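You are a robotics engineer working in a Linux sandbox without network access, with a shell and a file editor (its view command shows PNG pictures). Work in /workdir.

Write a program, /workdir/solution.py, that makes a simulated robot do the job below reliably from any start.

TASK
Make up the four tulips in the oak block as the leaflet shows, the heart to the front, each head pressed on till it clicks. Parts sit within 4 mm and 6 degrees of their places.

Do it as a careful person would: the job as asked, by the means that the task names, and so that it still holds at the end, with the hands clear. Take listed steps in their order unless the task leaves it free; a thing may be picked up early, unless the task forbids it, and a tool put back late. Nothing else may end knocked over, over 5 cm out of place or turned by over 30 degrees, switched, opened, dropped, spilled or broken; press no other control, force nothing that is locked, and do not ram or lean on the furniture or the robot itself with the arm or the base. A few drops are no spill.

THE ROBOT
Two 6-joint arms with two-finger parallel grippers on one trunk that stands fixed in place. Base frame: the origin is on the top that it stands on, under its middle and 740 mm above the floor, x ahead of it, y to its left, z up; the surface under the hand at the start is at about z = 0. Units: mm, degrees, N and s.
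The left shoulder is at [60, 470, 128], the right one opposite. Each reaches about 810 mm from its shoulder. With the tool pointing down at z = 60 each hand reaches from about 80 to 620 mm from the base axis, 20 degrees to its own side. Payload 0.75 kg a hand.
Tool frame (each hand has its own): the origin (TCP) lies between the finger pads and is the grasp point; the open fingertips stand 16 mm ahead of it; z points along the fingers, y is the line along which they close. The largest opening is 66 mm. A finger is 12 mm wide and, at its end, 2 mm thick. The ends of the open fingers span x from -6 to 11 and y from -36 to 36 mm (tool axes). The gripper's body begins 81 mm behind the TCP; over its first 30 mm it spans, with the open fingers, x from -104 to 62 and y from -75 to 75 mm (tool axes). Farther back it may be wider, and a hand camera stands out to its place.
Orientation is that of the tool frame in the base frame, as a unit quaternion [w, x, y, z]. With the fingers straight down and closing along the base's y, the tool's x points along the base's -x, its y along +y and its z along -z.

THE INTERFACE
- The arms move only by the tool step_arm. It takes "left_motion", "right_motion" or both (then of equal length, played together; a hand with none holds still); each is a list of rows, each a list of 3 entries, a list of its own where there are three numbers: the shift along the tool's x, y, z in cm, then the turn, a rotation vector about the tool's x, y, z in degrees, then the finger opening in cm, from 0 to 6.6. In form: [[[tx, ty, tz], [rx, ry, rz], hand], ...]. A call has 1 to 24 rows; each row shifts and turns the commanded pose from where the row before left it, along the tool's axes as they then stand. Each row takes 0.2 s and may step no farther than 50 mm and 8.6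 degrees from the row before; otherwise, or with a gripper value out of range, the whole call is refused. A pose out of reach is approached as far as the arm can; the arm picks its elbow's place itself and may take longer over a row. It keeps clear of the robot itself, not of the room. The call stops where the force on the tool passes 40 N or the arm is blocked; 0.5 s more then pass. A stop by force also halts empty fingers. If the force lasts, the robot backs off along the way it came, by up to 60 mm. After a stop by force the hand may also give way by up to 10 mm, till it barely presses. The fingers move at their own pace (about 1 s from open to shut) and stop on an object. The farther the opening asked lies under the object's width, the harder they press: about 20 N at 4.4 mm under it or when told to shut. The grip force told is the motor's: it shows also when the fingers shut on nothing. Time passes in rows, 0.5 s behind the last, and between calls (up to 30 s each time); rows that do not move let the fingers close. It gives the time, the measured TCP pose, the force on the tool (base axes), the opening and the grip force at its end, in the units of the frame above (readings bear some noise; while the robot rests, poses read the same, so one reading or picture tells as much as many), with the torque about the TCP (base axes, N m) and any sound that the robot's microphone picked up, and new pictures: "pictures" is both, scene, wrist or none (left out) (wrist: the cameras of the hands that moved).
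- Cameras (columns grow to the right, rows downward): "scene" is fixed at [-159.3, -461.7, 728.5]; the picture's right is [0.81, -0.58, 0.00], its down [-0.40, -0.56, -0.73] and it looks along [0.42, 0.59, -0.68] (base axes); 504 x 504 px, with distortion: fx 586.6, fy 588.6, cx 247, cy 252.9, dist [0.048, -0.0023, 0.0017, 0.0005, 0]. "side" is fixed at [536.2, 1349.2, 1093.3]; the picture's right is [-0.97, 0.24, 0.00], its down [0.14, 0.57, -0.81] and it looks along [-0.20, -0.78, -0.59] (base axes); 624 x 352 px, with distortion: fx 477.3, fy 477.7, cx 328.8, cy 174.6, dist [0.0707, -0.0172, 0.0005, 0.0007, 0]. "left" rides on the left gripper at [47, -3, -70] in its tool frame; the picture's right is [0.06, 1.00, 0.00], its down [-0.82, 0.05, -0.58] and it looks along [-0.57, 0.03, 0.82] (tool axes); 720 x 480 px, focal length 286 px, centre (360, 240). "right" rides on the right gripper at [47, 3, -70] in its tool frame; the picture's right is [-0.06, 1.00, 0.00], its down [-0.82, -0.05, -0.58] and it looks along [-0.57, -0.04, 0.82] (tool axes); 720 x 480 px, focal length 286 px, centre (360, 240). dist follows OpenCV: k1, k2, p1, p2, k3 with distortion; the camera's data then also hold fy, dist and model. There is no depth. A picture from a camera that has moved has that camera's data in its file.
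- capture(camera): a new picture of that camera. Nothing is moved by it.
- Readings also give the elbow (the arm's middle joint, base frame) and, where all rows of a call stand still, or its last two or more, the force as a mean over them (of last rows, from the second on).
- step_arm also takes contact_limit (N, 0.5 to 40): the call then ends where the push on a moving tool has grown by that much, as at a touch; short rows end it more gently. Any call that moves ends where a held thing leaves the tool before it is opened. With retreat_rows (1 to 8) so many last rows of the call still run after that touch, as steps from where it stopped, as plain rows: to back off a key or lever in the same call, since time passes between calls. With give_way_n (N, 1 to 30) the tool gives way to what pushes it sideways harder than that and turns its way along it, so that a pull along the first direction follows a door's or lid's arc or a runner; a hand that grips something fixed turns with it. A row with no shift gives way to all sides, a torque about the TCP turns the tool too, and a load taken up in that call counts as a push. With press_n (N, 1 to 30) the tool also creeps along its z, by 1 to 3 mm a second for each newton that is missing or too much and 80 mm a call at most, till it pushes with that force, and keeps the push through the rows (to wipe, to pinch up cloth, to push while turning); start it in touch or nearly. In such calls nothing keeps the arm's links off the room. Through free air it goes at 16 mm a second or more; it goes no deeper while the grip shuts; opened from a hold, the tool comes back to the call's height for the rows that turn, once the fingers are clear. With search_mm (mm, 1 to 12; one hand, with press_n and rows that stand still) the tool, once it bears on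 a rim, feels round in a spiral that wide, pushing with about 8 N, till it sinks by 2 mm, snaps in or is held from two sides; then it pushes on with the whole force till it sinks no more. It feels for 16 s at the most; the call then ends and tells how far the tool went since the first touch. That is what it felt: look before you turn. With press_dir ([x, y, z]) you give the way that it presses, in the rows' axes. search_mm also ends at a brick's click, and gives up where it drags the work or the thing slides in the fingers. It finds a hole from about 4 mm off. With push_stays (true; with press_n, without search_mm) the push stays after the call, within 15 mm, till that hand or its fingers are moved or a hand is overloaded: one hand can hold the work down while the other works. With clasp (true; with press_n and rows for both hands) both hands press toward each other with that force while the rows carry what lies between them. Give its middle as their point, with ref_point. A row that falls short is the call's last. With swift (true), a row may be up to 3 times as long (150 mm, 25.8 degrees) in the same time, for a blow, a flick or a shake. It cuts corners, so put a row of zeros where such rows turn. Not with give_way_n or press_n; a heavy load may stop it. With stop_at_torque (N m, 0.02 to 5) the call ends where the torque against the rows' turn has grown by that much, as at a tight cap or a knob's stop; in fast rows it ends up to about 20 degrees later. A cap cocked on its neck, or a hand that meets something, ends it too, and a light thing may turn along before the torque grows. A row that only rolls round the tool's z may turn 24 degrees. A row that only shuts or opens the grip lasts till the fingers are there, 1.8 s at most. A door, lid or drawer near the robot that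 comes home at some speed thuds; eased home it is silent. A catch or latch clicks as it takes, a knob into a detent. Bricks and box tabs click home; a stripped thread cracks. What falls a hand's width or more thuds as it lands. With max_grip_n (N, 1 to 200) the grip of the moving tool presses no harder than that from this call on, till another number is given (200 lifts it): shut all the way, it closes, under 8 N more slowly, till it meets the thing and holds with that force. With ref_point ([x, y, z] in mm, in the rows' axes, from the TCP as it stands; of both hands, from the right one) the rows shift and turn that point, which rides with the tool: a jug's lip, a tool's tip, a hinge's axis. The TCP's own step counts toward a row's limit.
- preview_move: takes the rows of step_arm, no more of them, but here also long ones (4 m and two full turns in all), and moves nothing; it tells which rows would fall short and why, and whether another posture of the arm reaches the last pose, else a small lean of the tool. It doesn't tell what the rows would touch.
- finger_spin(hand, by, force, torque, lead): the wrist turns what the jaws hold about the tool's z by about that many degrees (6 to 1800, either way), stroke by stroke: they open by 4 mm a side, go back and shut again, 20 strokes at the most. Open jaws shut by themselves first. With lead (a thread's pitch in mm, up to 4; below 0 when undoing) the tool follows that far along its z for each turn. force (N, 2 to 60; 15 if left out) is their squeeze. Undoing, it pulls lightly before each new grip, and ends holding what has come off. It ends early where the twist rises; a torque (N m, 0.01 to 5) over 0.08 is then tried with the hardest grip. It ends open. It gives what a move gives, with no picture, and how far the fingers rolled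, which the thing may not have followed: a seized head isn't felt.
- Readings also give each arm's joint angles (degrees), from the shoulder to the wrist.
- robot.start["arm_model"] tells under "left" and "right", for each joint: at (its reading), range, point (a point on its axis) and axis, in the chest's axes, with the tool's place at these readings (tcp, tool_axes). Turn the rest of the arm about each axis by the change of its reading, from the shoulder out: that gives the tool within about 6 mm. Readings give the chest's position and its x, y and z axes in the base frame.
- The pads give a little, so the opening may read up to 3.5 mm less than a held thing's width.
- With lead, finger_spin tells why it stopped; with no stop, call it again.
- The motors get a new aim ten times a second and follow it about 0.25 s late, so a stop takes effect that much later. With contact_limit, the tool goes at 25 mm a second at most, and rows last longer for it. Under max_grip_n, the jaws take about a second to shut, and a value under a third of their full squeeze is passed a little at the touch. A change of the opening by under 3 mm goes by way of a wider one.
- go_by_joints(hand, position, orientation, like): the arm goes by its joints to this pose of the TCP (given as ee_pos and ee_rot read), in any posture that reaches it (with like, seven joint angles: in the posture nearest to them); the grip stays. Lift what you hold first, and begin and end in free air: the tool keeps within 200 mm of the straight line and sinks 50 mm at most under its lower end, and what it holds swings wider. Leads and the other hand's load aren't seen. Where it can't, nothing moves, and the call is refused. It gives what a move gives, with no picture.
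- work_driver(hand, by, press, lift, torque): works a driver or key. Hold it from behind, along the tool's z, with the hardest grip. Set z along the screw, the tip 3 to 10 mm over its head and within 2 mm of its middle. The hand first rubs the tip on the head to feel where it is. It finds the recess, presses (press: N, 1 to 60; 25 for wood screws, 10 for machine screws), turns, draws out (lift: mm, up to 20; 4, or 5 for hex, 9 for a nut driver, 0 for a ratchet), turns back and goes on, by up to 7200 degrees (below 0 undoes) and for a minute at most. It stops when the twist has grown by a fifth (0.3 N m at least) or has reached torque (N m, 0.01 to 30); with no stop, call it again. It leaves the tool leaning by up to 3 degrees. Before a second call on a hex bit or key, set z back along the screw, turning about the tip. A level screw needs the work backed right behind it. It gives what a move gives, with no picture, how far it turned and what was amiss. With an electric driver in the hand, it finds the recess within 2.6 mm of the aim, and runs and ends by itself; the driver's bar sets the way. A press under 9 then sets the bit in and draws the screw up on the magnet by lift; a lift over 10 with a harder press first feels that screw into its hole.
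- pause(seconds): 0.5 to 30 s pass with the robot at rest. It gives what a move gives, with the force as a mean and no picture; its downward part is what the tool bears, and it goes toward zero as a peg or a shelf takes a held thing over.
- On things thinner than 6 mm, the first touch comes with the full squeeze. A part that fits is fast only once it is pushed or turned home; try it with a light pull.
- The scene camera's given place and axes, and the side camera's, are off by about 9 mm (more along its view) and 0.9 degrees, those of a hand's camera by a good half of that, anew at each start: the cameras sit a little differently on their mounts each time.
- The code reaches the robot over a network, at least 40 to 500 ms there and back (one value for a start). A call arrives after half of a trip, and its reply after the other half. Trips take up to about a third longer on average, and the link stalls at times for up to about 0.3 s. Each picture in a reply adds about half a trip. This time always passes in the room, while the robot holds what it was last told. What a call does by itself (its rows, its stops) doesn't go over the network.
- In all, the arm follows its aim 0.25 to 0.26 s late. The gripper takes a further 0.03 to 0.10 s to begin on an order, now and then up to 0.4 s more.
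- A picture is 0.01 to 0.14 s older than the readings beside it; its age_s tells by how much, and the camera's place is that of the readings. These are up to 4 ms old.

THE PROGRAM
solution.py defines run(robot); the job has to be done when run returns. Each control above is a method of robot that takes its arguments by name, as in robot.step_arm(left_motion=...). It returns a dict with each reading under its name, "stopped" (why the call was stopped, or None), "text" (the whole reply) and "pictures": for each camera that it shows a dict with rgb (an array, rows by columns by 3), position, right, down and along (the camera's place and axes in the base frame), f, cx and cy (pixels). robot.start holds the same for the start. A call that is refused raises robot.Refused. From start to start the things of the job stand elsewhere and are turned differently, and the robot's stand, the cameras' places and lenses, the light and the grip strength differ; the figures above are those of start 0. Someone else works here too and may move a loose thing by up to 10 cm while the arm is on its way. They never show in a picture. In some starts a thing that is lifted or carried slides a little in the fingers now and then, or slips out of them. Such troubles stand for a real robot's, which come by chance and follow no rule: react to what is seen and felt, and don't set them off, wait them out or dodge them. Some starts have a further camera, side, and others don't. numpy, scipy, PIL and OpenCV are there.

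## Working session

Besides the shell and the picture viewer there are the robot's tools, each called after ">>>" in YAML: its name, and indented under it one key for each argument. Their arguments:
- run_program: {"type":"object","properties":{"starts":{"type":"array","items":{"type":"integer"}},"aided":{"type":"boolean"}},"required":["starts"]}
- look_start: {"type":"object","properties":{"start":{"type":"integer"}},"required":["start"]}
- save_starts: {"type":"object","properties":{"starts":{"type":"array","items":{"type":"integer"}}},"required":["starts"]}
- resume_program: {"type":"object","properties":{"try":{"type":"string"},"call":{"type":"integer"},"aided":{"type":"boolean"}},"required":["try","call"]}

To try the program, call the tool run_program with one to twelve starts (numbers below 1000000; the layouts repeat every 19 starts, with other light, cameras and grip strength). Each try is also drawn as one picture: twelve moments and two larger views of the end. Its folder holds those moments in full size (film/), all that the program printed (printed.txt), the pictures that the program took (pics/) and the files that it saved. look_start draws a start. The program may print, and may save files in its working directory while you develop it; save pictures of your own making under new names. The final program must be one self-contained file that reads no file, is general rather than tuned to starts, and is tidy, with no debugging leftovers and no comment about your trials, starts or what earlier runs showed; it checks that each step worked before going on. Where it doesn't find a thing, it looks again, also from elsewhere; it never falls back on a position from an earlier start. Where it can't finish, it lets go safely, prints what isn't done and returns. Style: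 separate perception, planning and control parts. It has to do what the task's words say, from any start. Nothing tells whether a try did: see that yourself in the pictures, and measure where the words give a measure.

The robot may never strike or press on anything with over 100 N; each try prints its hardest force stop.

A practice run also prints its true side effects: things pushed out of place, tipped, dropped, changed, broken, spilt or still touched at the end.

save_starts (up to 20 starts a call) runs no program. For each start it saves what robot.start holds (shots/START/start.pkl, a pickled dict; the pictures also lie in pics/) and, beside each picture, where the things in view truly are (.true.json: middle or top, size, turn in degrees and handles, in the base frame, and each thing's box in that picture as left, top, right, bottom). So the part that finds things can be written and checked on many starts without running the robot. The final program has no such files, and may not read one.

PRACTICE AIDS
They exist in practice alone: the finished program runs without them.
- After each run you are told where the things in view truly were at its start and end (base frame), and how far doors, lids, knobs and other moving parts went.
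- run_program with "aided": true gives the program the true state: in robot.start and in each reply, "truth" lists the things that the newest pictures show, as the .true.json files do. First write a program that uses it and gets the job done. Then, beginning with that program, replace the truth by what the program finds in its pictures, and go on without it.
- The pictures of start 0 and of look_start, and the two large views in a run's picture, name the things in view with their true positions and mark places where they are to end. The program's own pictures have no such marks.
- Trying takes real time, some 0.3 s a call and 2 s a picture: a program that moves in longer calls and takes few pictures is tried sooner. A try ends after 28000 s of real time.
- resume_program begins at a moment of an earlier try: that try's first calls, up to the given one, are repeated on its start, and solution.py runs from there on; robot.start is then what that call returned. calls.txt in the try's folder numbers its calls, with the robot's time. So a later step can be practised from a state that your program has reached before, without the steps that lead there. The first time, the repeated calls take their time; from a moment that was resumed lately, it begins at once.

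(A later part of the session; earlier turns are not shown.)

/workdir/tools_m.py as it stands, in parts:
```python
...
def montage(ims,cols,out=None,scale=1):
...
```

View /workdir/tmp/a.png

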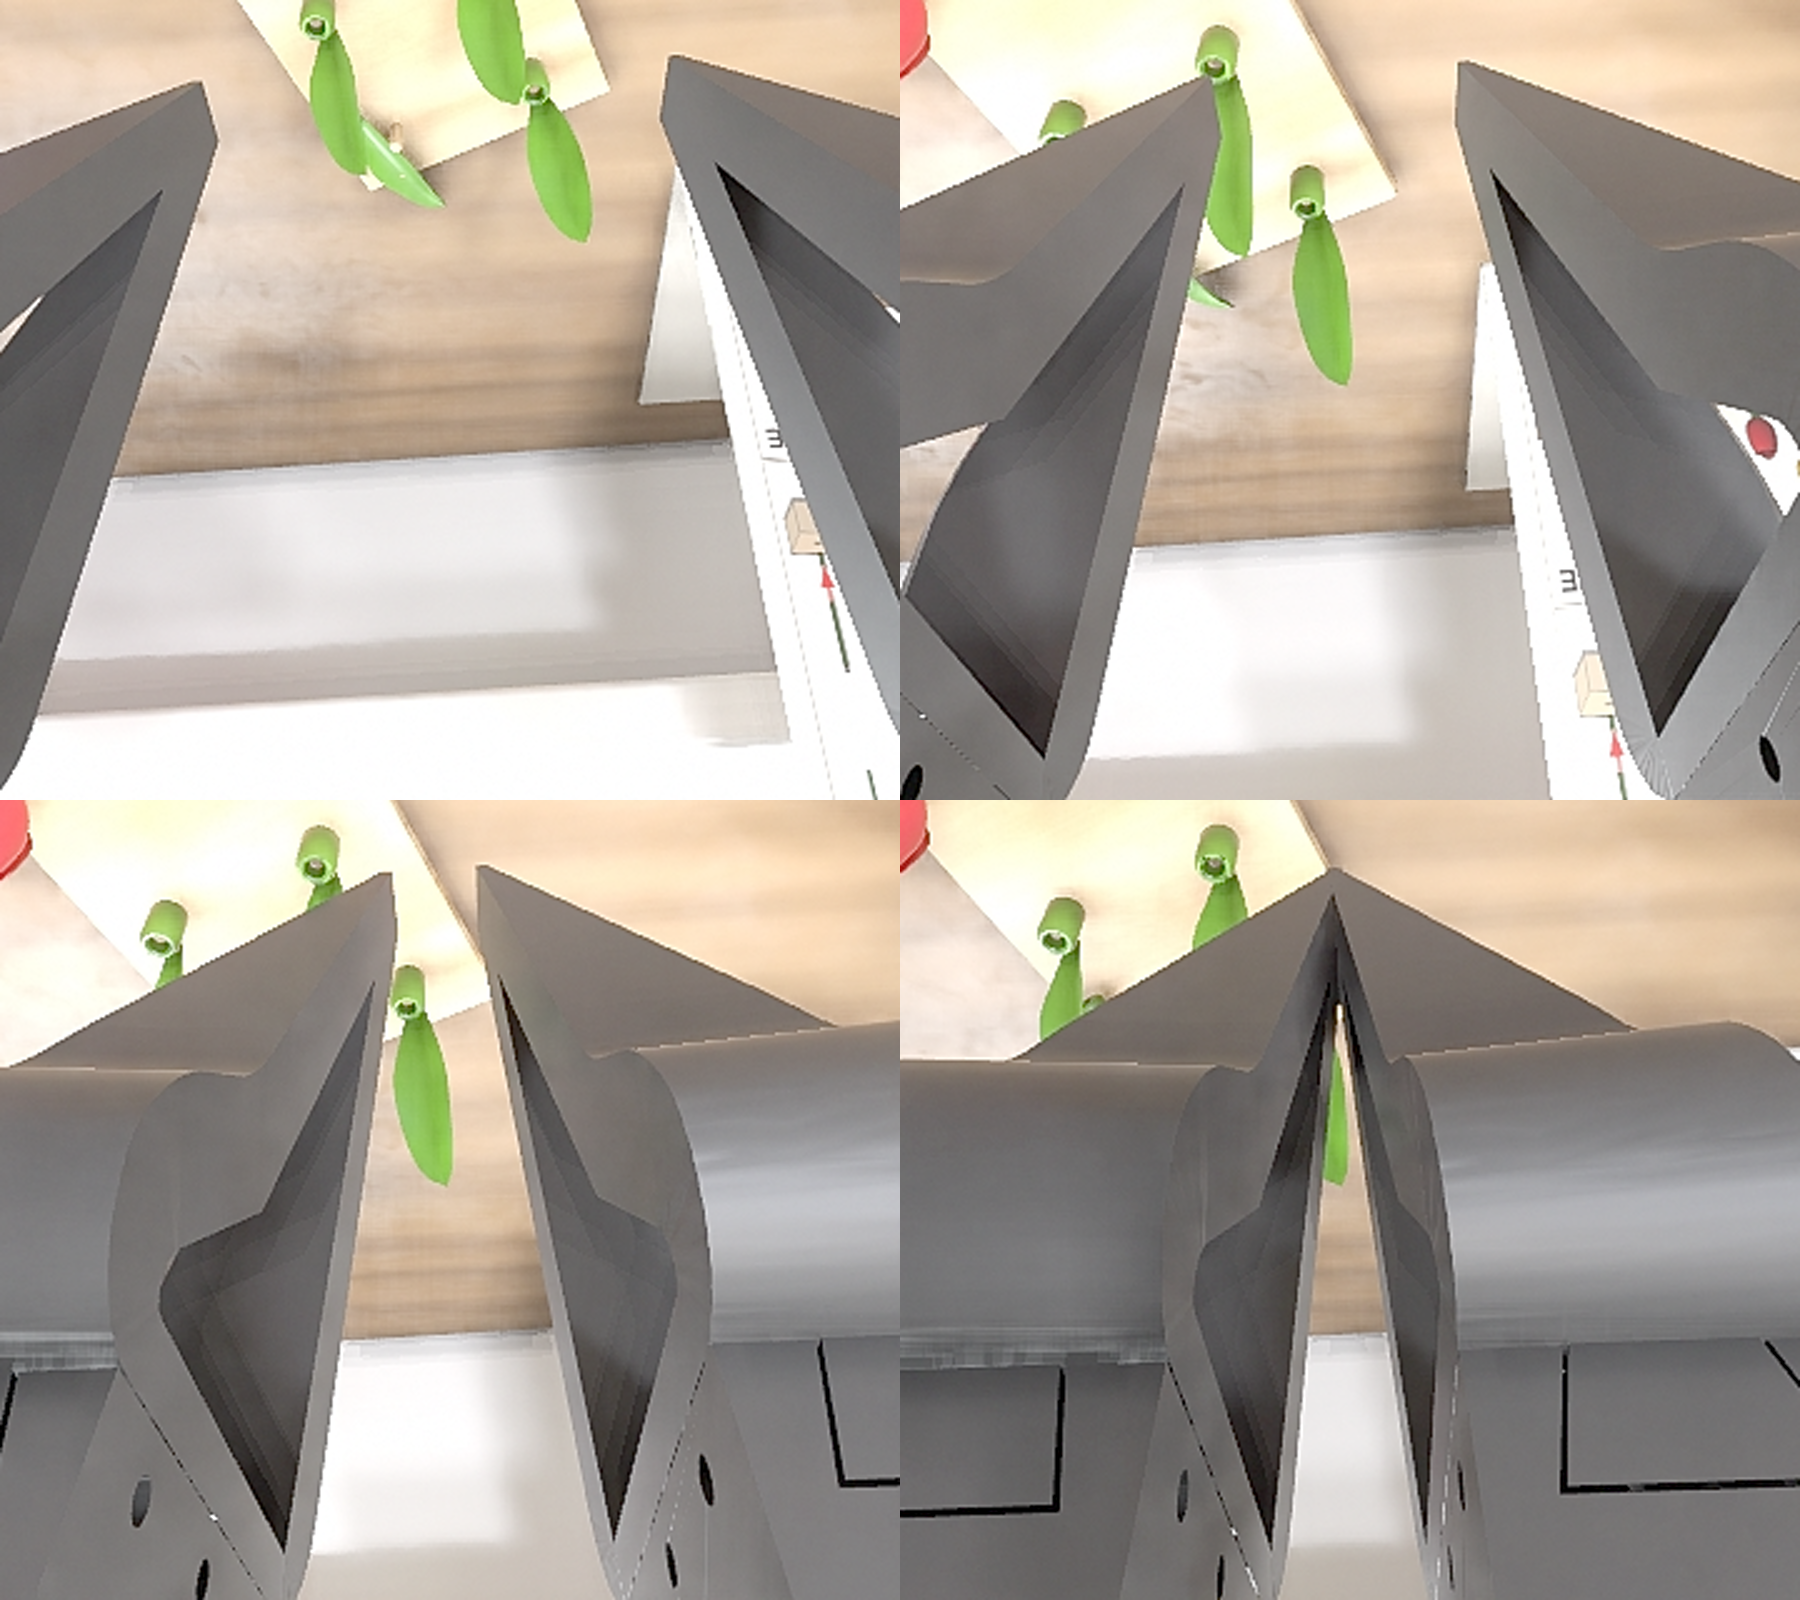

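View /workdir/tmp/b.png

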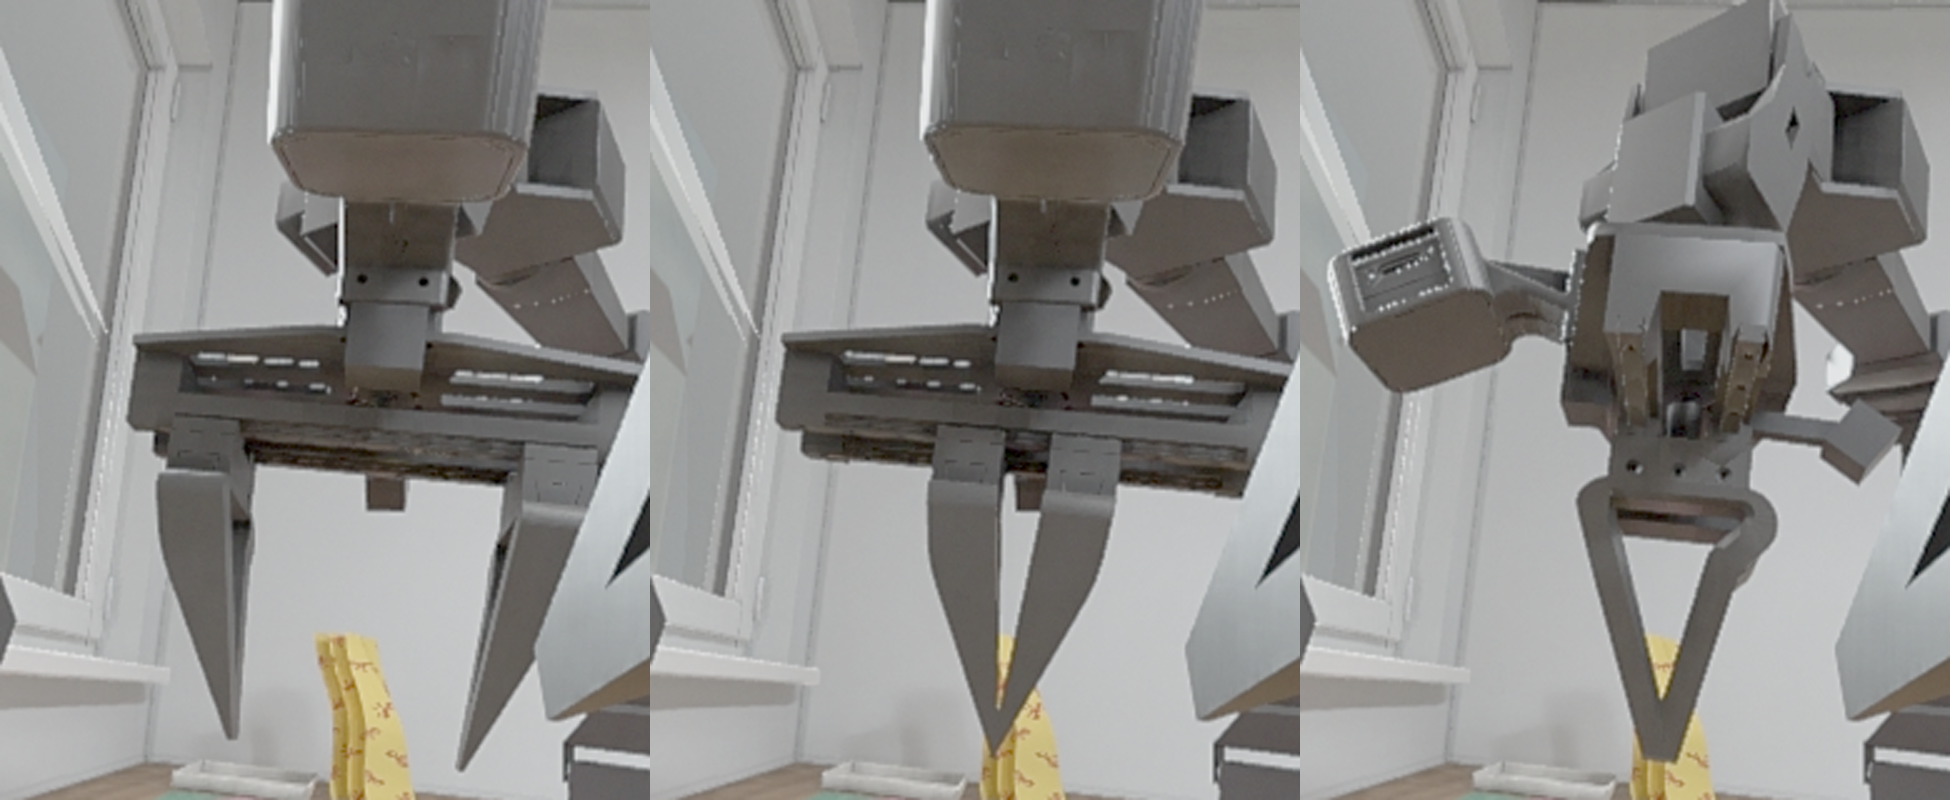

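```bash
cd /workdir; ls -la . src tmp runs; cat src/base0.py src/kin0.py; cat tmp/common.py; cat tools_m.py
```

```text
.:
total 44
drwxr-xr-x  8 agent agent 4096 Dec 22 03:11 .
drwxr-xr-x 22 root  root  4096 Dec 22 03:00 ..
drwxr-xr-x  2 agent agent 4096 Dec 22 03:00 pics
drwxr-xr-x 10 agent agent 4096 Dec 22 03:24 runs
drwxr-xr-x 21 agent agent 4096 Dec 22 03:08 shots
-rw-r--r--  1 agent agent 4874 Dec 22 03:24 solution.py
drwxr-xr-x  2 agent agent 4096 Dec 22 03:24 src
drwxr-xr-x  3 agent agent 4096 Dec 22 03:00 start0
drwxr-xr-x  2 agent agent 4096 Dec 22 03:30 tmp
-rw-r--r--  1 agent agent  594 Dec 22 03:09 tools_m.py

runs:
total 40
drwxr-xr-x 10 agent agent 4096 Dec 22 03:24 .
drwxr-xr-x  8 agent agent 4096 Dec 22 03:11 ..
drwxr-xr-x  3 agent agent 4096 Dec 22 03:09 002_start14
drwxr-xr-x  4 agent agent 4096 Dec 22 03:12 003_start0
drwxr-xr-x  4 agent agent 4096 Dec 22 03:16 004_start0
drwxr-xr-x  4 agent agent 4096 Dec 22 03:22 005_start0
drwxr-xr-x  4 agent agent 4096 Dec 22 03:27 006_start12
drwxr-xr-x  4 agent agent 4096 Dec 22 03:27 006_start13
drwxr-xr-x  4 agent agent 4096 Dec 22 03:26 006_start2
drwxr-xr-x  4 agent agent 4096 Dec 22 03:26 006_start6

src:
total 32
drwxr-xr-x 2 agent agent 4096 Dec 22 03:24 .
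drwxr-xr-x 8 agent agent 4096 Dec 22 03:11 ..
-rw-r--r-- 1 agent agent 2010 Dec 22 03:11 base0.py
-rw-r--r-- 1 agent agent  586 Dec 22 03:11 e1.py
-rw-r--r-- 1 agent agent 1310 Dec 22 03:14 e2.py
-rw-r--r-- 1 agent agent  990 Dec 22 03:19 e3.py
-rw-r--r-- 1 agent agent 1228 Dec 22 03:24 e4.py
-rw-r--r-- 1 agent agent 1636 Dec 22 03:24 kin0.py

tmp:
total 5812
drwxr-xr-x 2 agent agent    4096 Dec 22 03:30 .
drwxr-xr-x 8 agent agent    4096 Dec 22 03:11 ..
-rw-r--r-- 1 agent agent 2700678 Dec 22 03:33 a.png
-rw-r--r-- 1 agent agent     639 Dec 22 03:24 a1.py
-rw-r--r-- 1 agent agent     667 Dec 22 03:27 a2.py
-rw-r--r-- 1 agent agent    2019 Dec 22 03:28 a3.py
-rw-r--r-- 1 agent agent 1683607 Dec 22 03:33 b.png
-rw-r--r-- 1 agent agent    4775 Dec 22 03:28 blockfit.py
-rw-r--r-- 1 agent agent 1466960 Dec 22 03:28 cal.pkl
-rw-r--r-- 1 agent agent     590 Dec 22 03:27 common.py
-rw-r--r-- 1 agent agent   51935 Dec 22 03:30 lay.pkl
-rw-r--r-- 1 agent agent    1775 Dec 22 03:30 lay.py
import numpy as np, math, pickle, os
from scipy.spatial.transform import Rotation as Rot
np.set_printoptions(precision=2, suppress=True, linewidth=160)
def q2R(q): return Rot.from_quat([q[1],q[2],q[3],q[0]]).as_matrix()
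def R2q(R):
    q=Rot.from_matrix(R).as_quat(); return [float(q[3]),float(q[0]),float(q[1]),float(q[2])]
def rv(v): return Rot.from_rotvec(np.radians(v)).as_matrix()
def logR(R): return np.degrees(Rot.from_matrix(R).as_rotvec())
DOWN=np.diag([-1.,1,-1])
def ori(yaw,pitch,roll=0):
    return rv([0,0,yaw])@rv([0,-pitch,0])@DOWN@rv([0,0,roll])
LOG=[]
class Arm:
    def __init__(s,robot,side):
        s.robot=robot; s.side=side; s.read(robot.start); s.cp=s.p.copy(); s.cR=s.R.copy(); s.grip=66.
    def read(s,r):
        s.last=r
        s.p=np.array(r[s.side+'_ee_pos'],float); s.R=q2R(r[s.side+'_ee_rot'])
    def rows(s,p,R,step=40,turn=8,grip=None):
        g=s.grip if grip is None else grip
        w=logR(s.cR.T@R); d=np.array(p,float)-s.cp
        n=max(1,int(math.ceil(max(np.linalg.norm(d)/step,np.linalg.norm(w)/turn))))
        out=[]
        for i in range(n):
            out.append([list(map(float,s.cR.T@d/n/10)),list(map(float,w/n)),g/10])
            s.cR=s.cR@rv(w/n)
        s.cp=np.array(p,float); s.grip=g
        return out
    def go(s,p,R,step=40,turn=8,grip=None,still=0,tag='',**kw):
        rows=s.rows(p,R,step,turn,grip)+[[[0,0,0],[0,0,0],s.grip/10]]*still
        while rows:
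            k=dict(kw)
            if len(rows)>24: k.pop('pictures',None)
            r=s.robot.step_arm(**{s.side+'_motion':rows[:24]},**k); rows=rows[24:]
            s.read(r)
            if r['stopped']: break
        print(tag,s.side,'t',r['time_s'],'cmd',s.cp,'err',s.p-s.cp,'rerr',logR(s.R@s.cR.T),'F',r[s.side+'_force'],'w',r[s.side+'_gripper_width'],r[s.side+'_finger_force'],'q',r[s.side+'_joint angles'],r['stopped'])
        LOG.append(dict(r,tag=tag,side=s.side,cp=s.cp.copy(),cR=s.cR.copy()))
        return r
def savelog():
    pickle.dump(LOG,open('log.pkl','wb'))
UP=math.hypot(300,59.55); OFF=math.atan2(59.55,300); FORE=300.; HAND=200.
LIM=np.array([[-175,175],[-104,70],[2,178],[-175,175],[-105,126],[-175,175.]])
def Rz(a): c,s=math.cos(a),math.sin(a); return np.array([[c,-s,0],[s,c,0],[0,0,1.]])
def Ry(a): c,s=math.cos(a),math.sin(a); return np.array([[c,0,s],[0,1,0],[-s,0,c]])
def Rx(a): c,s=math.cos(a),math.sin(a); return np.array([[1,0,0],[0,c,-s],[0,s,c]])
def shoulder(side): return np.array([60,470. if side=='left' else -470.,128.1])
def fk(side,q,full=False):
    m=-1 if side=='left' else 1
    a=np.radians(q); S=shoulder(side)
    R1=Rz(m*a[0]); R2=R1@Ry(a[1]); E=S+R2@np.array([59.55,0,300]); R3=R2@Ry(a[2]); W=E+R3[:,2]*FORE
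    R4=R3@Rz(m*a[3]); R5=R4@Ry(a[4]); R6=R5@Rz(m*a[5]); P=W+R6[:,2]*HAND
    if full: return P,R6,[S,S,E,W,W,W],[m*R1[:,2],R2[:,1],R3[:,1],m*R4[:,2],R5[:,1],m*R6[:,2]]
    return P,R6
def ik(side,p,R,like=None):
    m=-1 if side=='left' else 1
    W=np.asarray(p,float)-R[:,2]*HAND-shoulder(side)
    q1=math.atan2(W[1],W[0]); r=math.hypot(W[0],W[1]); d=math.hypot(r,W[2])
    c=(d*d-UP*UP-FORE*FORE)/(2*UP*FORE)
    if abs(c)>1: return None
    e=math.acos(c); u=math.atan2(r,W[2])-math.atan2(FORE*math.sin(e),UP+FORE*c)
    q2=u-OFF; q3=e+OFF
    M=(Rz(q1)@Ry(q2+q3)).T@R
    q5=math.acos(np.clip(M[2,2],-1,1)); q4=math.atan2(M[1,2],M[0,2]); q6=math.atan2(M[2,1],-M[2,0])
    A=np.degrees([m*q1,q2,q3,m*q4,q5,m*q6]); B=A.copy(); B[3]+=180; B[4]*=-1; B[5]+=180
    B=(B+180)%360-180
    if like is not None and np.abs(B-like).sum()<np.abs(A-like).sum(): return B
    return A
def q6(r,side):
    q=r[side+'_joint angles']; return np.array(q[:2]+q[3:])
exec(open('/workdir/src/base0.py').read()); exec(open('/workdir/src/kin0.py').read())
import cv2,json,glob,sys
sys.path.insert(0,'/workdir')
from tools_m import montage
class Cam:
    def __init__(s,p):
        s.rgb=p['rgb']; s.o=np.array(p['position'],float); s.R=np.column_stack([p['right'],p['down'],p['along']]); s.R=Rot.from_matrix(s.R).as_matrix(); s.f=p['f']; s.c=np.array([p['cx'],p['cy']])
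    def proj(s,X):
        Y=(np.asarray(X,float)-s.o)@s.R
        return Y[...,:2]/Y[...,2:]*s.f+s.c
def truth(r,name):
    for t in r.get('truth',[]):
        if t['name']==name: return t
import cv2,numpy as np
def montage(ims,cols,out=None,scale=1):
    ims=[cv2.imread(i) if isinstance(i,str) else i for i in ims]
    ims=[i for i in ims if i is not None]
    if scale!=1: ims=[cv2.resize(i,None,fx=scale,fy=scale,interpolation=cv2.INTER_CUBIC if scale>1 else cv2.INTER_AREA) for i in ims]
    h=max(i.shape[0] for i in ims);w=max(i.shape[1] for i in ims)
    rows=(len(ims)+cols-1)//cols
    M=np.zeros((rows*h,cols*w,3),np.uint8)
    for k,i in enumerate(ims):
        M[k//cols*h:k//cols*h+i.shape[0],k%cols*w:k%cols*w+i.shape[1]]=i
    if out: cv2.imwrite(out,M)
    return M
```

```bash
cd /workdir; cat tmp/blockfit.py; cat tmp/a3.py; cat src/e4.py
```

```text
exec(open('tmp/common.py').read())
from scipy.optimize import least_squares
from scipy.ndimage import map_coordinates
import copy
def blobs(rgb):
    g=cv2.GaussianBlur(rgb[...,0].astype(np.float32),(0,0),0.7)
    cl=cv2.morphologyEx(g,cv2.MORPH_CLOSE,cv2.getStructuringElement(cv2.MORPH_ELLIPSE,(23,23)))
    bg=cv2.medianBlur(rgb,25).astype(np.float32)
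    d=1-g/np.maximum(cl,1)
    n,lab,st,ce=cv2.connectedComponentsWithStats((d>0.25).astype(np.uint8))
    H=[]
    for i in range(1,n):
        x,y,w,h,a=st[i]
        if a<4 or w>30 or h>30 or x==0 or y==0: continue
        b=bg[int(ce[i,1]),int(ce[i,0])]
        if b[0]<b[2]*1.08 or b[0]<b[1] or b[0]<70: continue
        H.append(ce[i])
    f=cv2.GaussianBlur(rgb.astype(np.float32),(0,0),0.8)+8
    red=(f[...,0]-f[...,1]-1.5*(f[...,1]-f[...,2]))/f[...,0]
    n,lab,st,ce=cv2.connectedComponentsWithStats((red>0.22).astype(np.uint8))
    return np.array(H),np.array([ce[i] for i in range(1,n) if st[i,4]>15 and st[i,1]>0])
def moved(cam,x):
    c=copy.copy(cam); c.R=rv(x[:3])@cam.R; c.o=cam.o+x[3:]; return c
HOLES=np.array([[x,0,44.] for x in(-81,-27,27,81)]); HEART=np.array([0,-25.,44])
def fitblock(cam,Rb,cb,dbg=None):
    H,Ht=blobs(cam.rgb)
    if len(H)<2 or len(Ht)<1: return None
    M=np.vstack([HOLES,HEART])@Rb.T+cb
    P=cam.proj(M); best=None
    for h in Ht:
        if np.linalg.norm(h-P[4])>55: continue
        for j in range(4):
            for b in H:
                if np.linalg.norm(b-P[j]-(h-P[4]))>25: continue
                idx=[4,j]; obs=[h,b]
                for it in range(3):
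                    s=least_squares(lambda x:np.r_[(moved(cam,x).proj(M[idx])-obs).ravel()/1.,x[:3]/3.5,x[3:]/8],np.zeros(6),method='lm')
                    Q=moved(cam,s.x).proj(M); idx=[4];obs=[h]
                    for k in range(4):
                        d=np.linalg.norm(H-Q[k],axis=1)
                        if d.min()<7: idx.append(k);obs.append(H[d.argmin()])
                sc=len(idx)*10-s.cost
                if best is None or sc>best[0]: best=(sc,s.x,idx,obs)
    if best is None or len(best[2])<4: return None
    _,x,idx,obs=best
    f=cv2.GaussianBlur(cam.rgb.astype(np.float32),(0,0),0.8)
    lf=np.log(f+15)
    C=np.array([[110,40,44],[-110,40,44],[-110,-40,44],[110,-40,44.]])
    E=[]
    for k in range(4):
        a,b=C[k],C[(k+1)%4]; n=int(np.linalg.norm(b-a)/5)
        for t in np.linspace(.04,.96,n): E.append((a+t*(b-a),(b-a)/np.linalg.norm(b-a)))
    EP=np.array([e[0] for e in E])@Rb.T+cb; ED=np.array([e[1] for e in E])@Rb.T
    for rng in(9,5,3):
        c=moved(cam,x); p=c.proj(EP); t=c.proj(EP+ED)-p; t/=np.linalg.norm(t,axis=1)[:,None]; n=t[:,::-1]*[1,-1]
        s=np.arange(-rng-1,rng+1.1,.5); S=p[:,None]+s[None,:,None]*n[:,None]
        v=np.stack([sum(map_coordinates(lf[...,ch],[S[...,1]+o*t[:,1:],S[...,0]+o*t[:,:1]],order=1,mode='nearest') for o in(-2,0,2))/3 for ch in range(3)],-1)
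        g=np.linalg.norm(v[:,2:]-v[:,:-2],axis=-1); k=g[:,1:-1].argmax(1)+1; i=np.arange(len(k))
        g0,g1,g2=g[i,k-1],g[i,k],g[i,k+1]
        off=s[k+1]+.5*np.clip(.5*(g0-g2)/(g0-2*g1+g2-1e-9),-1,1)
        ok=(g1>0.03)&(p[:,0]>5)&(p[:,0]<715)&(p[:,1]>5)&(p[:,1]<300)&(v.mean(-1).min(1)>np.log(15+35))
        q=p+off[:,None]*n
        def res(x):
            c=moved(cam,x)
            return np.r_[(c.proj(M[idx])-obs).ravel()/.7,((c.proj(EP[ok])-q[ok])*n[ok]).sum(1)/.7,x[:3]/7,x[3:]/16]
        s=least_squares(res,x,loss='cauchy'); x=s.x
    r=res(x)
    if dbg is not None:
        im=cam.rgb[...,::-1].copy()
        for a in q[ok]: cv2.circle(im,tuple(np.round(a).astype(int)),1,(255,0,0))
        for a in moved(cam,x).proj(M): cv2.circle(im,tuple(np.round(a).astype(int)),1,(0,255,0))
        dbg.append(im[:300])
    e=r[2*len(idx):-6]; inl=np.abs(e)<1.5
    return dict(x=x,cov=np.linalg.inv(s.jac.T@s.jac),pts=(M[idx],np.array(obs)),edges=(EP[ok][inl],q[ok][inl],n[ok][inl]),fit=(np.median(np.abs(e))*.7,r[:2*len(idx)]*.7),idx=idx)
if __name__=='__main__':
  out={}
  for st in (2,6,12,13):
    L=pickle.load(open(f'runs/006_start{st}/log.pkl','rb'))
    b=truth(L[0],'oak block'); Rb=Rz(math.radians(b['yaw'])); c=np.array([*b['centre'][:2],0])
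    for r in [r for r in L[1:] if r['pictures']]:
        s=r['side']; cam=Cam(r['pictures'][s]); F=fitblock(cam,Rb,c)
        if F is None: continue
        p=np.array(r[s+'_ee_pos']); R=q2R(r[s+'_ee_rot']); c2=moved(cam,F['x'])
        dp=c2.o+rv(F['x'][:3])@(p-cam.o)-p
        if st==6: print(st,s,r['tag'],'rot',F['x'][:3],'tool',R.T@F['x'][:3],'dTCP',dp,'sd',np.sqrt(np.diag(F['cov'])).max().round(1),round(F['fit'][0],2))
        r2={k:v for k,v in r.items() if k!='pictures'}; cam.rgb=None
        out.setdefault((st,s),[]).append((r2,cam.__dict__,F))
  pickle.dump(out,open('tmp/cal.pkl','wb'))
exec(open('tmp/common.py').read())
from scipy.optimize import least_squares
D=pickle.load(open('tmp/cal.pkl','rb'))
def grav(side,q):
    P,R,pts,ax=fk(side,q,True)
    S,E,W=pts[0],pts[2],pts[3]
    ms=[(0.79,(S+E)/2+(E-S)*.2,1),(0.32,E+(W-E)*.35,2),(0.41,E+(W-E)*.8,3),(0.11,W+R[:,2]*40,4),(0.75,W+R[:,2]*70-R[:,0]*15,5)]
    t=np.zeros(6)
    for j in range(6):
        for m,c,l in ms:
            if l>=j: t[j]+=ax[j]@np.cross((c-pts[j])/1000,[0,0,-9.81*m])
    return t
def corr(side,q,dq):
    P,R,pts,ax=fk(side,q,True); w=np.zeros(3); d=np.zeros(3)
    P2,R2=fk(side,q+dq)
    return R2@R.T,P,P2
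for key,V in D.items():
  side=key[1]
  V=[v for v in V if np.linalg.norm(np.array(v[0][side+'_ee_pos'])-v[0]['cp'])<20]
  G=[grav(side,q6(v[0],side)) for v in V]
  def model(x,k):
    r,cam,F=V[k]; q=q6(r,side); dq=x[:6].copy()+x[15:21]*G[k]
    e=ik(side,r['cp'],r['cR'],q)-q
    dq+=x[21:27]*np.tanh(G[k]/0.05)*[0,0,0,1,1,1]+x[27:33]*np.tanh(e/0.15)
    dR,P,P2=corr(side,q,dq); R=q2R(r[side+'_ee_rot'])
    o=P2+dR@(cam['o']+R@x[9:12]-P); Rc=dR@R@rv(x[6:9])@R.T@cam['R']
    B=Rz(math.radians(x[12])); c0=np.array([300,30,0])
    o=B@(o-c0)+c0+[x[13],x[14],0]; Rc=B@Rc
    return np.r_[logR(Rc@cam['R'].T),o-cam['o']]
  for name,use in(('offs',[0,0,0]),('+flex',[1,0,0]),('+flex+sg',[1,1,0]),('+flex+bl',[1,0,1]),('all',[1,1,1])):
    sig=np.r_[[2]*6,[.4]*3,[4]*3,.4,.4,.4,np.array([1,.3,.3,1,1,1])*use[0]+1e-6,[.5*use[1]+1e-6]*6,[.3*use[2]+1e-6]*6]
    Ws=[np.linalg.inv(np.linalg.cholesky(v[2]['cov']*.5+np.diag([.1**2]*3+[.5**2]*3))) for v in V]
    def res(z):
        x=z*sig
        return np.r_[np.concatenate([Ws[k]@(model(x,k)-V[k][2]['x']) for k in range(len(V))]),z]
    s=least_squares(res,np.zeros(33),loss='soft_l1',max_nfev=12); x=s.x*sig
    E=np.array([model(x,k)-V[k][2]['x'] for k in range(len(V))])
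    print(key,name,len(V),'cost',round(s.cost,1),'med',np.median(np.abs(E),0))
    if name in('+flex','all'): print('    off',x[:6],'cam',x[6:12],'flex',x[15:21],'sg',x[24:27],'bl',x[27:33])
def blk(r):
    for t in r.get('truth',[]):
        if t['name']=='oak block': return t
def look_pose(target,yaw,pitch,dist,roll=0):
    R=ori(yaw,pitch,roll); a=math.radians(10)
    return np.array(target,float)-R@(np.array([47,0,-70.])+dist*np.array([-math.sin(a),0,math.cos(a)])),R
def run(robot):
    A={s:Arm(robot,s) for s in('left','right')}
    b=blk(robot.start); c=np.array(b['centre']); c[2]=44
    LOG.append(dict(robot.start))
    for side,m in(('right',1),('left',-1)):
        other=A['left' if m==1 else 'right']; a=A[side]
        other.go([300,m*380,280],DOWN)
        for yaw,pitch,dist,roll in [(0,0,300,0),(0,0,220,0),(40,0,220,0),(80,0,220,0),(120,0,220,0),(150,0,250,0),(100,20,250,0),(100,40,260,0),(100,60,300,0),(70,60,300,0),(70,40,240,0),(70,20,220,0),(40,20,220,0),(40,40,240,0),(40,60,300,0),(40,50,330,0),(10,50,280,0),(10,30,240,0),(10,10,220,0),(-30,0,220,0),(0,-15,260,0),(50,-20,260,0),(50,30,260,40),(50,30,260,-40),(0,0,300,0)]:
            p,R=look_pose(c,m*yaw,pitch,dist,roll)
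            q=ik(side,p,R)
            if q is None or (q<LIM[:,0]+3).any() or (q>LIM[:,1]-3).any(): print('skip',yaw,pitch,q); continue
            a.go(p,R,pictures='wrist',tag=f'{yaw} {pitch}')
    savelog()
```

View /workdir/start0/pics/000_scene.png

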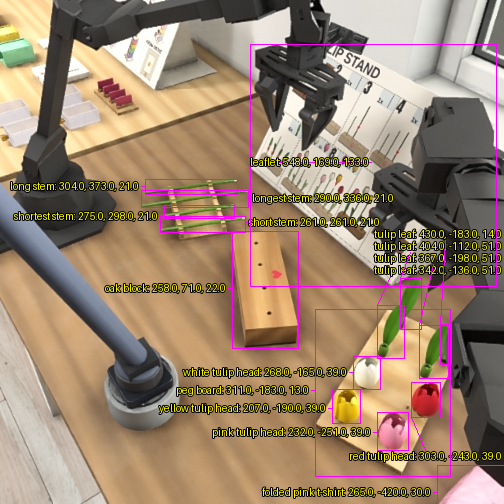

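```bash
cd /workdir; ls runs/003_start0/pics runs/004_start0/pics | tr '\n' ' '; cat src/e1.py src/e2.py; cat shots/0/pics/000_scene.true.json | head -c 3000
```

```text
runs/003_start0/pics: 000_left.json 000_left.png 000_right.json 000_right.png 000_scene.json 000_scene.png 000_side.json 000_side.png 002_left.json 002_left.png 003_left.json 003_left.png 005_left.json 005_left.png 006_left.json 006_left.png 007_left.json 007_left.png 008_left.json 008_left.png 010_left.json 010_left.png 011_left.json 011_left.png 012_left.json 012_left.png 013_left.json 013_left.png 015_left.json 015_left.png 015_scene.json 015_scene.png  runs/004_start0/pics: 000_left.json 000_left.png 000_right.json 000_right.png 000_scene.json 000_scene.png 000_side.json 000_side.png 002_right.json 002_right.png 003_right.json 003_right.png 004_right.json 004_right.png 006_right.json 006_right.png 007_right.json 007_right.png 011_right.json 011_right.png 012_right.json 012_right.png 013_right.json 013_right.png 015_right.json 015_right.png 016_right.json 016_right.png 017_left.json 017_left.png 019_left.json 019_left.png 020_left.json 020_left.png 021_left.json 021_left.png 023_left.json 023_left.png 025_left.json 025_left.png 028_left.json 028_left.png 029_right.json 029_right.png 031_left.json 031_left.png 032_right.json 032_right.png 033_left.json 033_left.png 034_right.json 034_right.png 036_right.json 036_right.png def run(robot):
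    print(os.getcwd(), os.listdir('.'), os.path.exists('/workdir/src'), os.cpu_count())
    L=Arm(robot,'left'); Rr=Arm(robot,'right')
    T={t['name']:t for t in robot.start['truth']} if isinstance(robot.start.get('truth'),list) else None
    print(robot.start.get('truth'))
    r=Rr.go([300,-330,250],DOWN)
    print(r['text'])
    lx,ly=548,169
    for y in (ly+150,ly+75,ly,ly-75,ly-150):
        for z,x in ((215,470),(130,420)):
            r=L.go([x,y,z],ori(0,45),pictures='wrist')
    print(r['text'])
    L.go([300,200,270],DOWN,pictures='both')
    savelog()
def run(robot):
    L=Arm(robot,'left'); Rr=Arm(robot,'right')
    L.go([300,250,270],DOWN)
    P=dict(pictures='wrist')
    Rr.go([340,-170,150],DOWN,**P)
    Rr.go([430,-160,130],DOWN,**P)
    Rr.go([420,-185,100],ori(0,0),**P)
    Rr.go([380,-200,150],ori(60,30),**P)
    Rr.go([410,-225,70],ori(70,45),**P)
    Rr.go([400,-240,150],ori(70,45))
    Rr.go([330,-290,150],ori(70,60))
    Rr.go([330,-270,90],ori(70,60),**P)
    Rr.go([300,-290,90],ori(70,60),**P)
    Rr.go([300,-250,130],ori(30,20),**P)
    Rr.go([290,-190,120],ori(0,0),**P)
    Rr.go([300,-150,220],ori(0,0),**P)
    L.go([330,310,120],ori(-21,0),**P)
    L.go([380,290,70],ori(-21,0),**P)
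    L.go([260,340,70],ori(-21,0),**P)
    L.go([290,140,150],ori(0,0),**P)
    L.go([290,130,85],ori(0,0),**P)
    L.go([300,130,200],ori(-90,45))
    L.go([280,30,180],ori(-90,60),**P)
    Rr.go([280,-100,170],ori(90,0))
    r=robot.capture(camera='left'); LOG.append(r)
    Rr.go([280,-100,170],ori(90,0),grip=0,still=5,pictures='wrist')
    r=robot.capture(camera='left'); LOG.append(r)
    Rr.go([280,-100,170],ori(0,0),grip=0,pictures='wrist')
    r=robot.capture(camera='left'); LOG.append(r)
    Rr.go([280,-100,170],ori(0,0),grip=12,still=5,pictures='wrist')
    Rr.go([280,-100,170],ori(0,0),grip=35,still=5,pictures='wrist')
    savelog()
{"time_s": 0.0, "things": [{"name": "oak block", "centre": [258.0, 71.0, 22.0], "size": [220.0, 80.0, 44.0], "yaw": 62.0, "tilt": 0, "foot_top_z": [0.0, 44.0], "box": [232, 231, 298, 348]}, {"name": "short stem", "centre": [261.0, 261.0, 21.0], "size": [6.0, 6.0, 161.0], "yaw": -111.0, "tilt": 90, "foot_top_z": [17.0, 25.0], "box": [160, 216, 245, 232]}, {"name": "tulip leaf", "centre": [342.0, -136.0, 51.0], "size": [22.0, 37.0, 82.0], "yaw": -68.0, "tilt": 3, "foot_top_z": [9.0, 93.0], "box": [377, 305, 404, 358]}, {"name": "longest stem", "centre": [290.0, 336.0, 21.0], "size": [6.0, 6.0, 211.0], "yaw": -111.0, "tilt": 90, "foot_top_z": [17.0, 25.0], "box": [141, 190, 248, 207]}, {"name": "tulip leaf", "centre": [367.0, -198.0, 51.0], "size": [22.0, 37.0, 82.0], "yaw": -68.0, "tilt": 3, "foot_top_z": [9.0, 93.0], "box": [419, 325, 448, 378]}, {"name": "long stem", "centre": [304.0, 373.0, 21.0], "size": [6.0, 6.0, 186.0], "yaw": -111.0, "tilt": 90, "foot_top_z": [17.0, 25.0], "box": [145, 179, 237, 194]}, {"name": "tulip leaf", "centre": [404.0, -112.0, 51.0], "size": [22.0, 37.0, 82.0], "yaw": -68.0, "tilt": 3, "foot_top_z": [9.0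, 93.0], "box": [400, 278, 421, 329]}, {"name": "shortest stem", "centre": [275.0, 298.0, 21.0], "size": [6.0, 6.0, 136.0], "yaw": -111.0, "tilt": 90, "foot_top_z": [17.0, 25.0], "box": [164, 205, 234, 218]}, {"name": "tulip leaf", "centre": [430.0, -183.0, 14.0], "size": [22.0, 37.0, 82.0], "yaw": -60.0, "tilt": 78, "foot_top_z": [-15.0, 43.0], "box": [440, 324, 451, 364]}, {"name": "pink tulip head", "centre": [232.0, -251.0, 39.0], "size": [35.0, 35.0, 58.0], "yaw": 112.0, "tilt": 0, "foot_top_z": [10.0, 68.0], "box": [377, 412, 408, 450]}, {"name": "white tulip head", "centre": [268.0, -165.0, 39.0], "size": [35.0, 35.0, 58.0], "yaw": 112.0, "tilt": 0, "foot_top_z": [10.0, 68.0], "box": [353, 356, 380, 389]}, {"name": "yellow tulip head", "centre": [207.0, -190.0, 39.0], "size": [35.0, 35.0, 58.0], "yaw": 112.0, "tilt": 0, "foot_top_z": [10.0, 68.0], "box": [332, 389, 360, 423]}, {"name": "red tulip head", "centre": [303.0, -243.0, 39.0], "size": [35.0, 35.0, 58.0], "yaw": -132.0, "tilt": 0, "foot_top_z": [10.0, 68.0], "box": [411, 382, 440, 417]}, {"name": "peg board", "centre": [311.0, -183.0, 13.0], "size": [124.0, 250.0, 26.0], "yaw": -68.0, "tilt": 0, "foot_top_z": [0.0, 26.0], "box": [315, 309, 450, 476]}, {"name": "leaflet", "centre": [548.0, 169.0, 133.0], "size": [420.0, 193.0, 265.0], "yaw": -90.0, "tilt": 0, "foot_top_z": [0.0, 265.0], "box": [250, 44, 496, 286]}, {"name": "folded pink t-shirt", "centre": [265.0, -420.0, 30.0], "size": [163.0, 178.0, 20.0], "yaw": -89.0, "tilt": 0, "foot_top_z": [20.0, 40.0], "box": [437, 465, 510, 517]}]}
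```

```bash
cd /workdir; python3 -c "
from tools_m import *
import cv2
f=lambda p:cv2.imread(p)[:300][::-1,::-1].copy()
montage([f('runs/004_start0/pics/%03d_right.png'%i) for i in (3,4,6,7,11,12,13,15)],2,'tmp/a.png',1.3)
montage([f('runs/003_start0/pics/%03d_left.png'%i) for i in (3,6,8,11)],2,'tmp/b.png',1.3)
"
```

```text
(no output)
```

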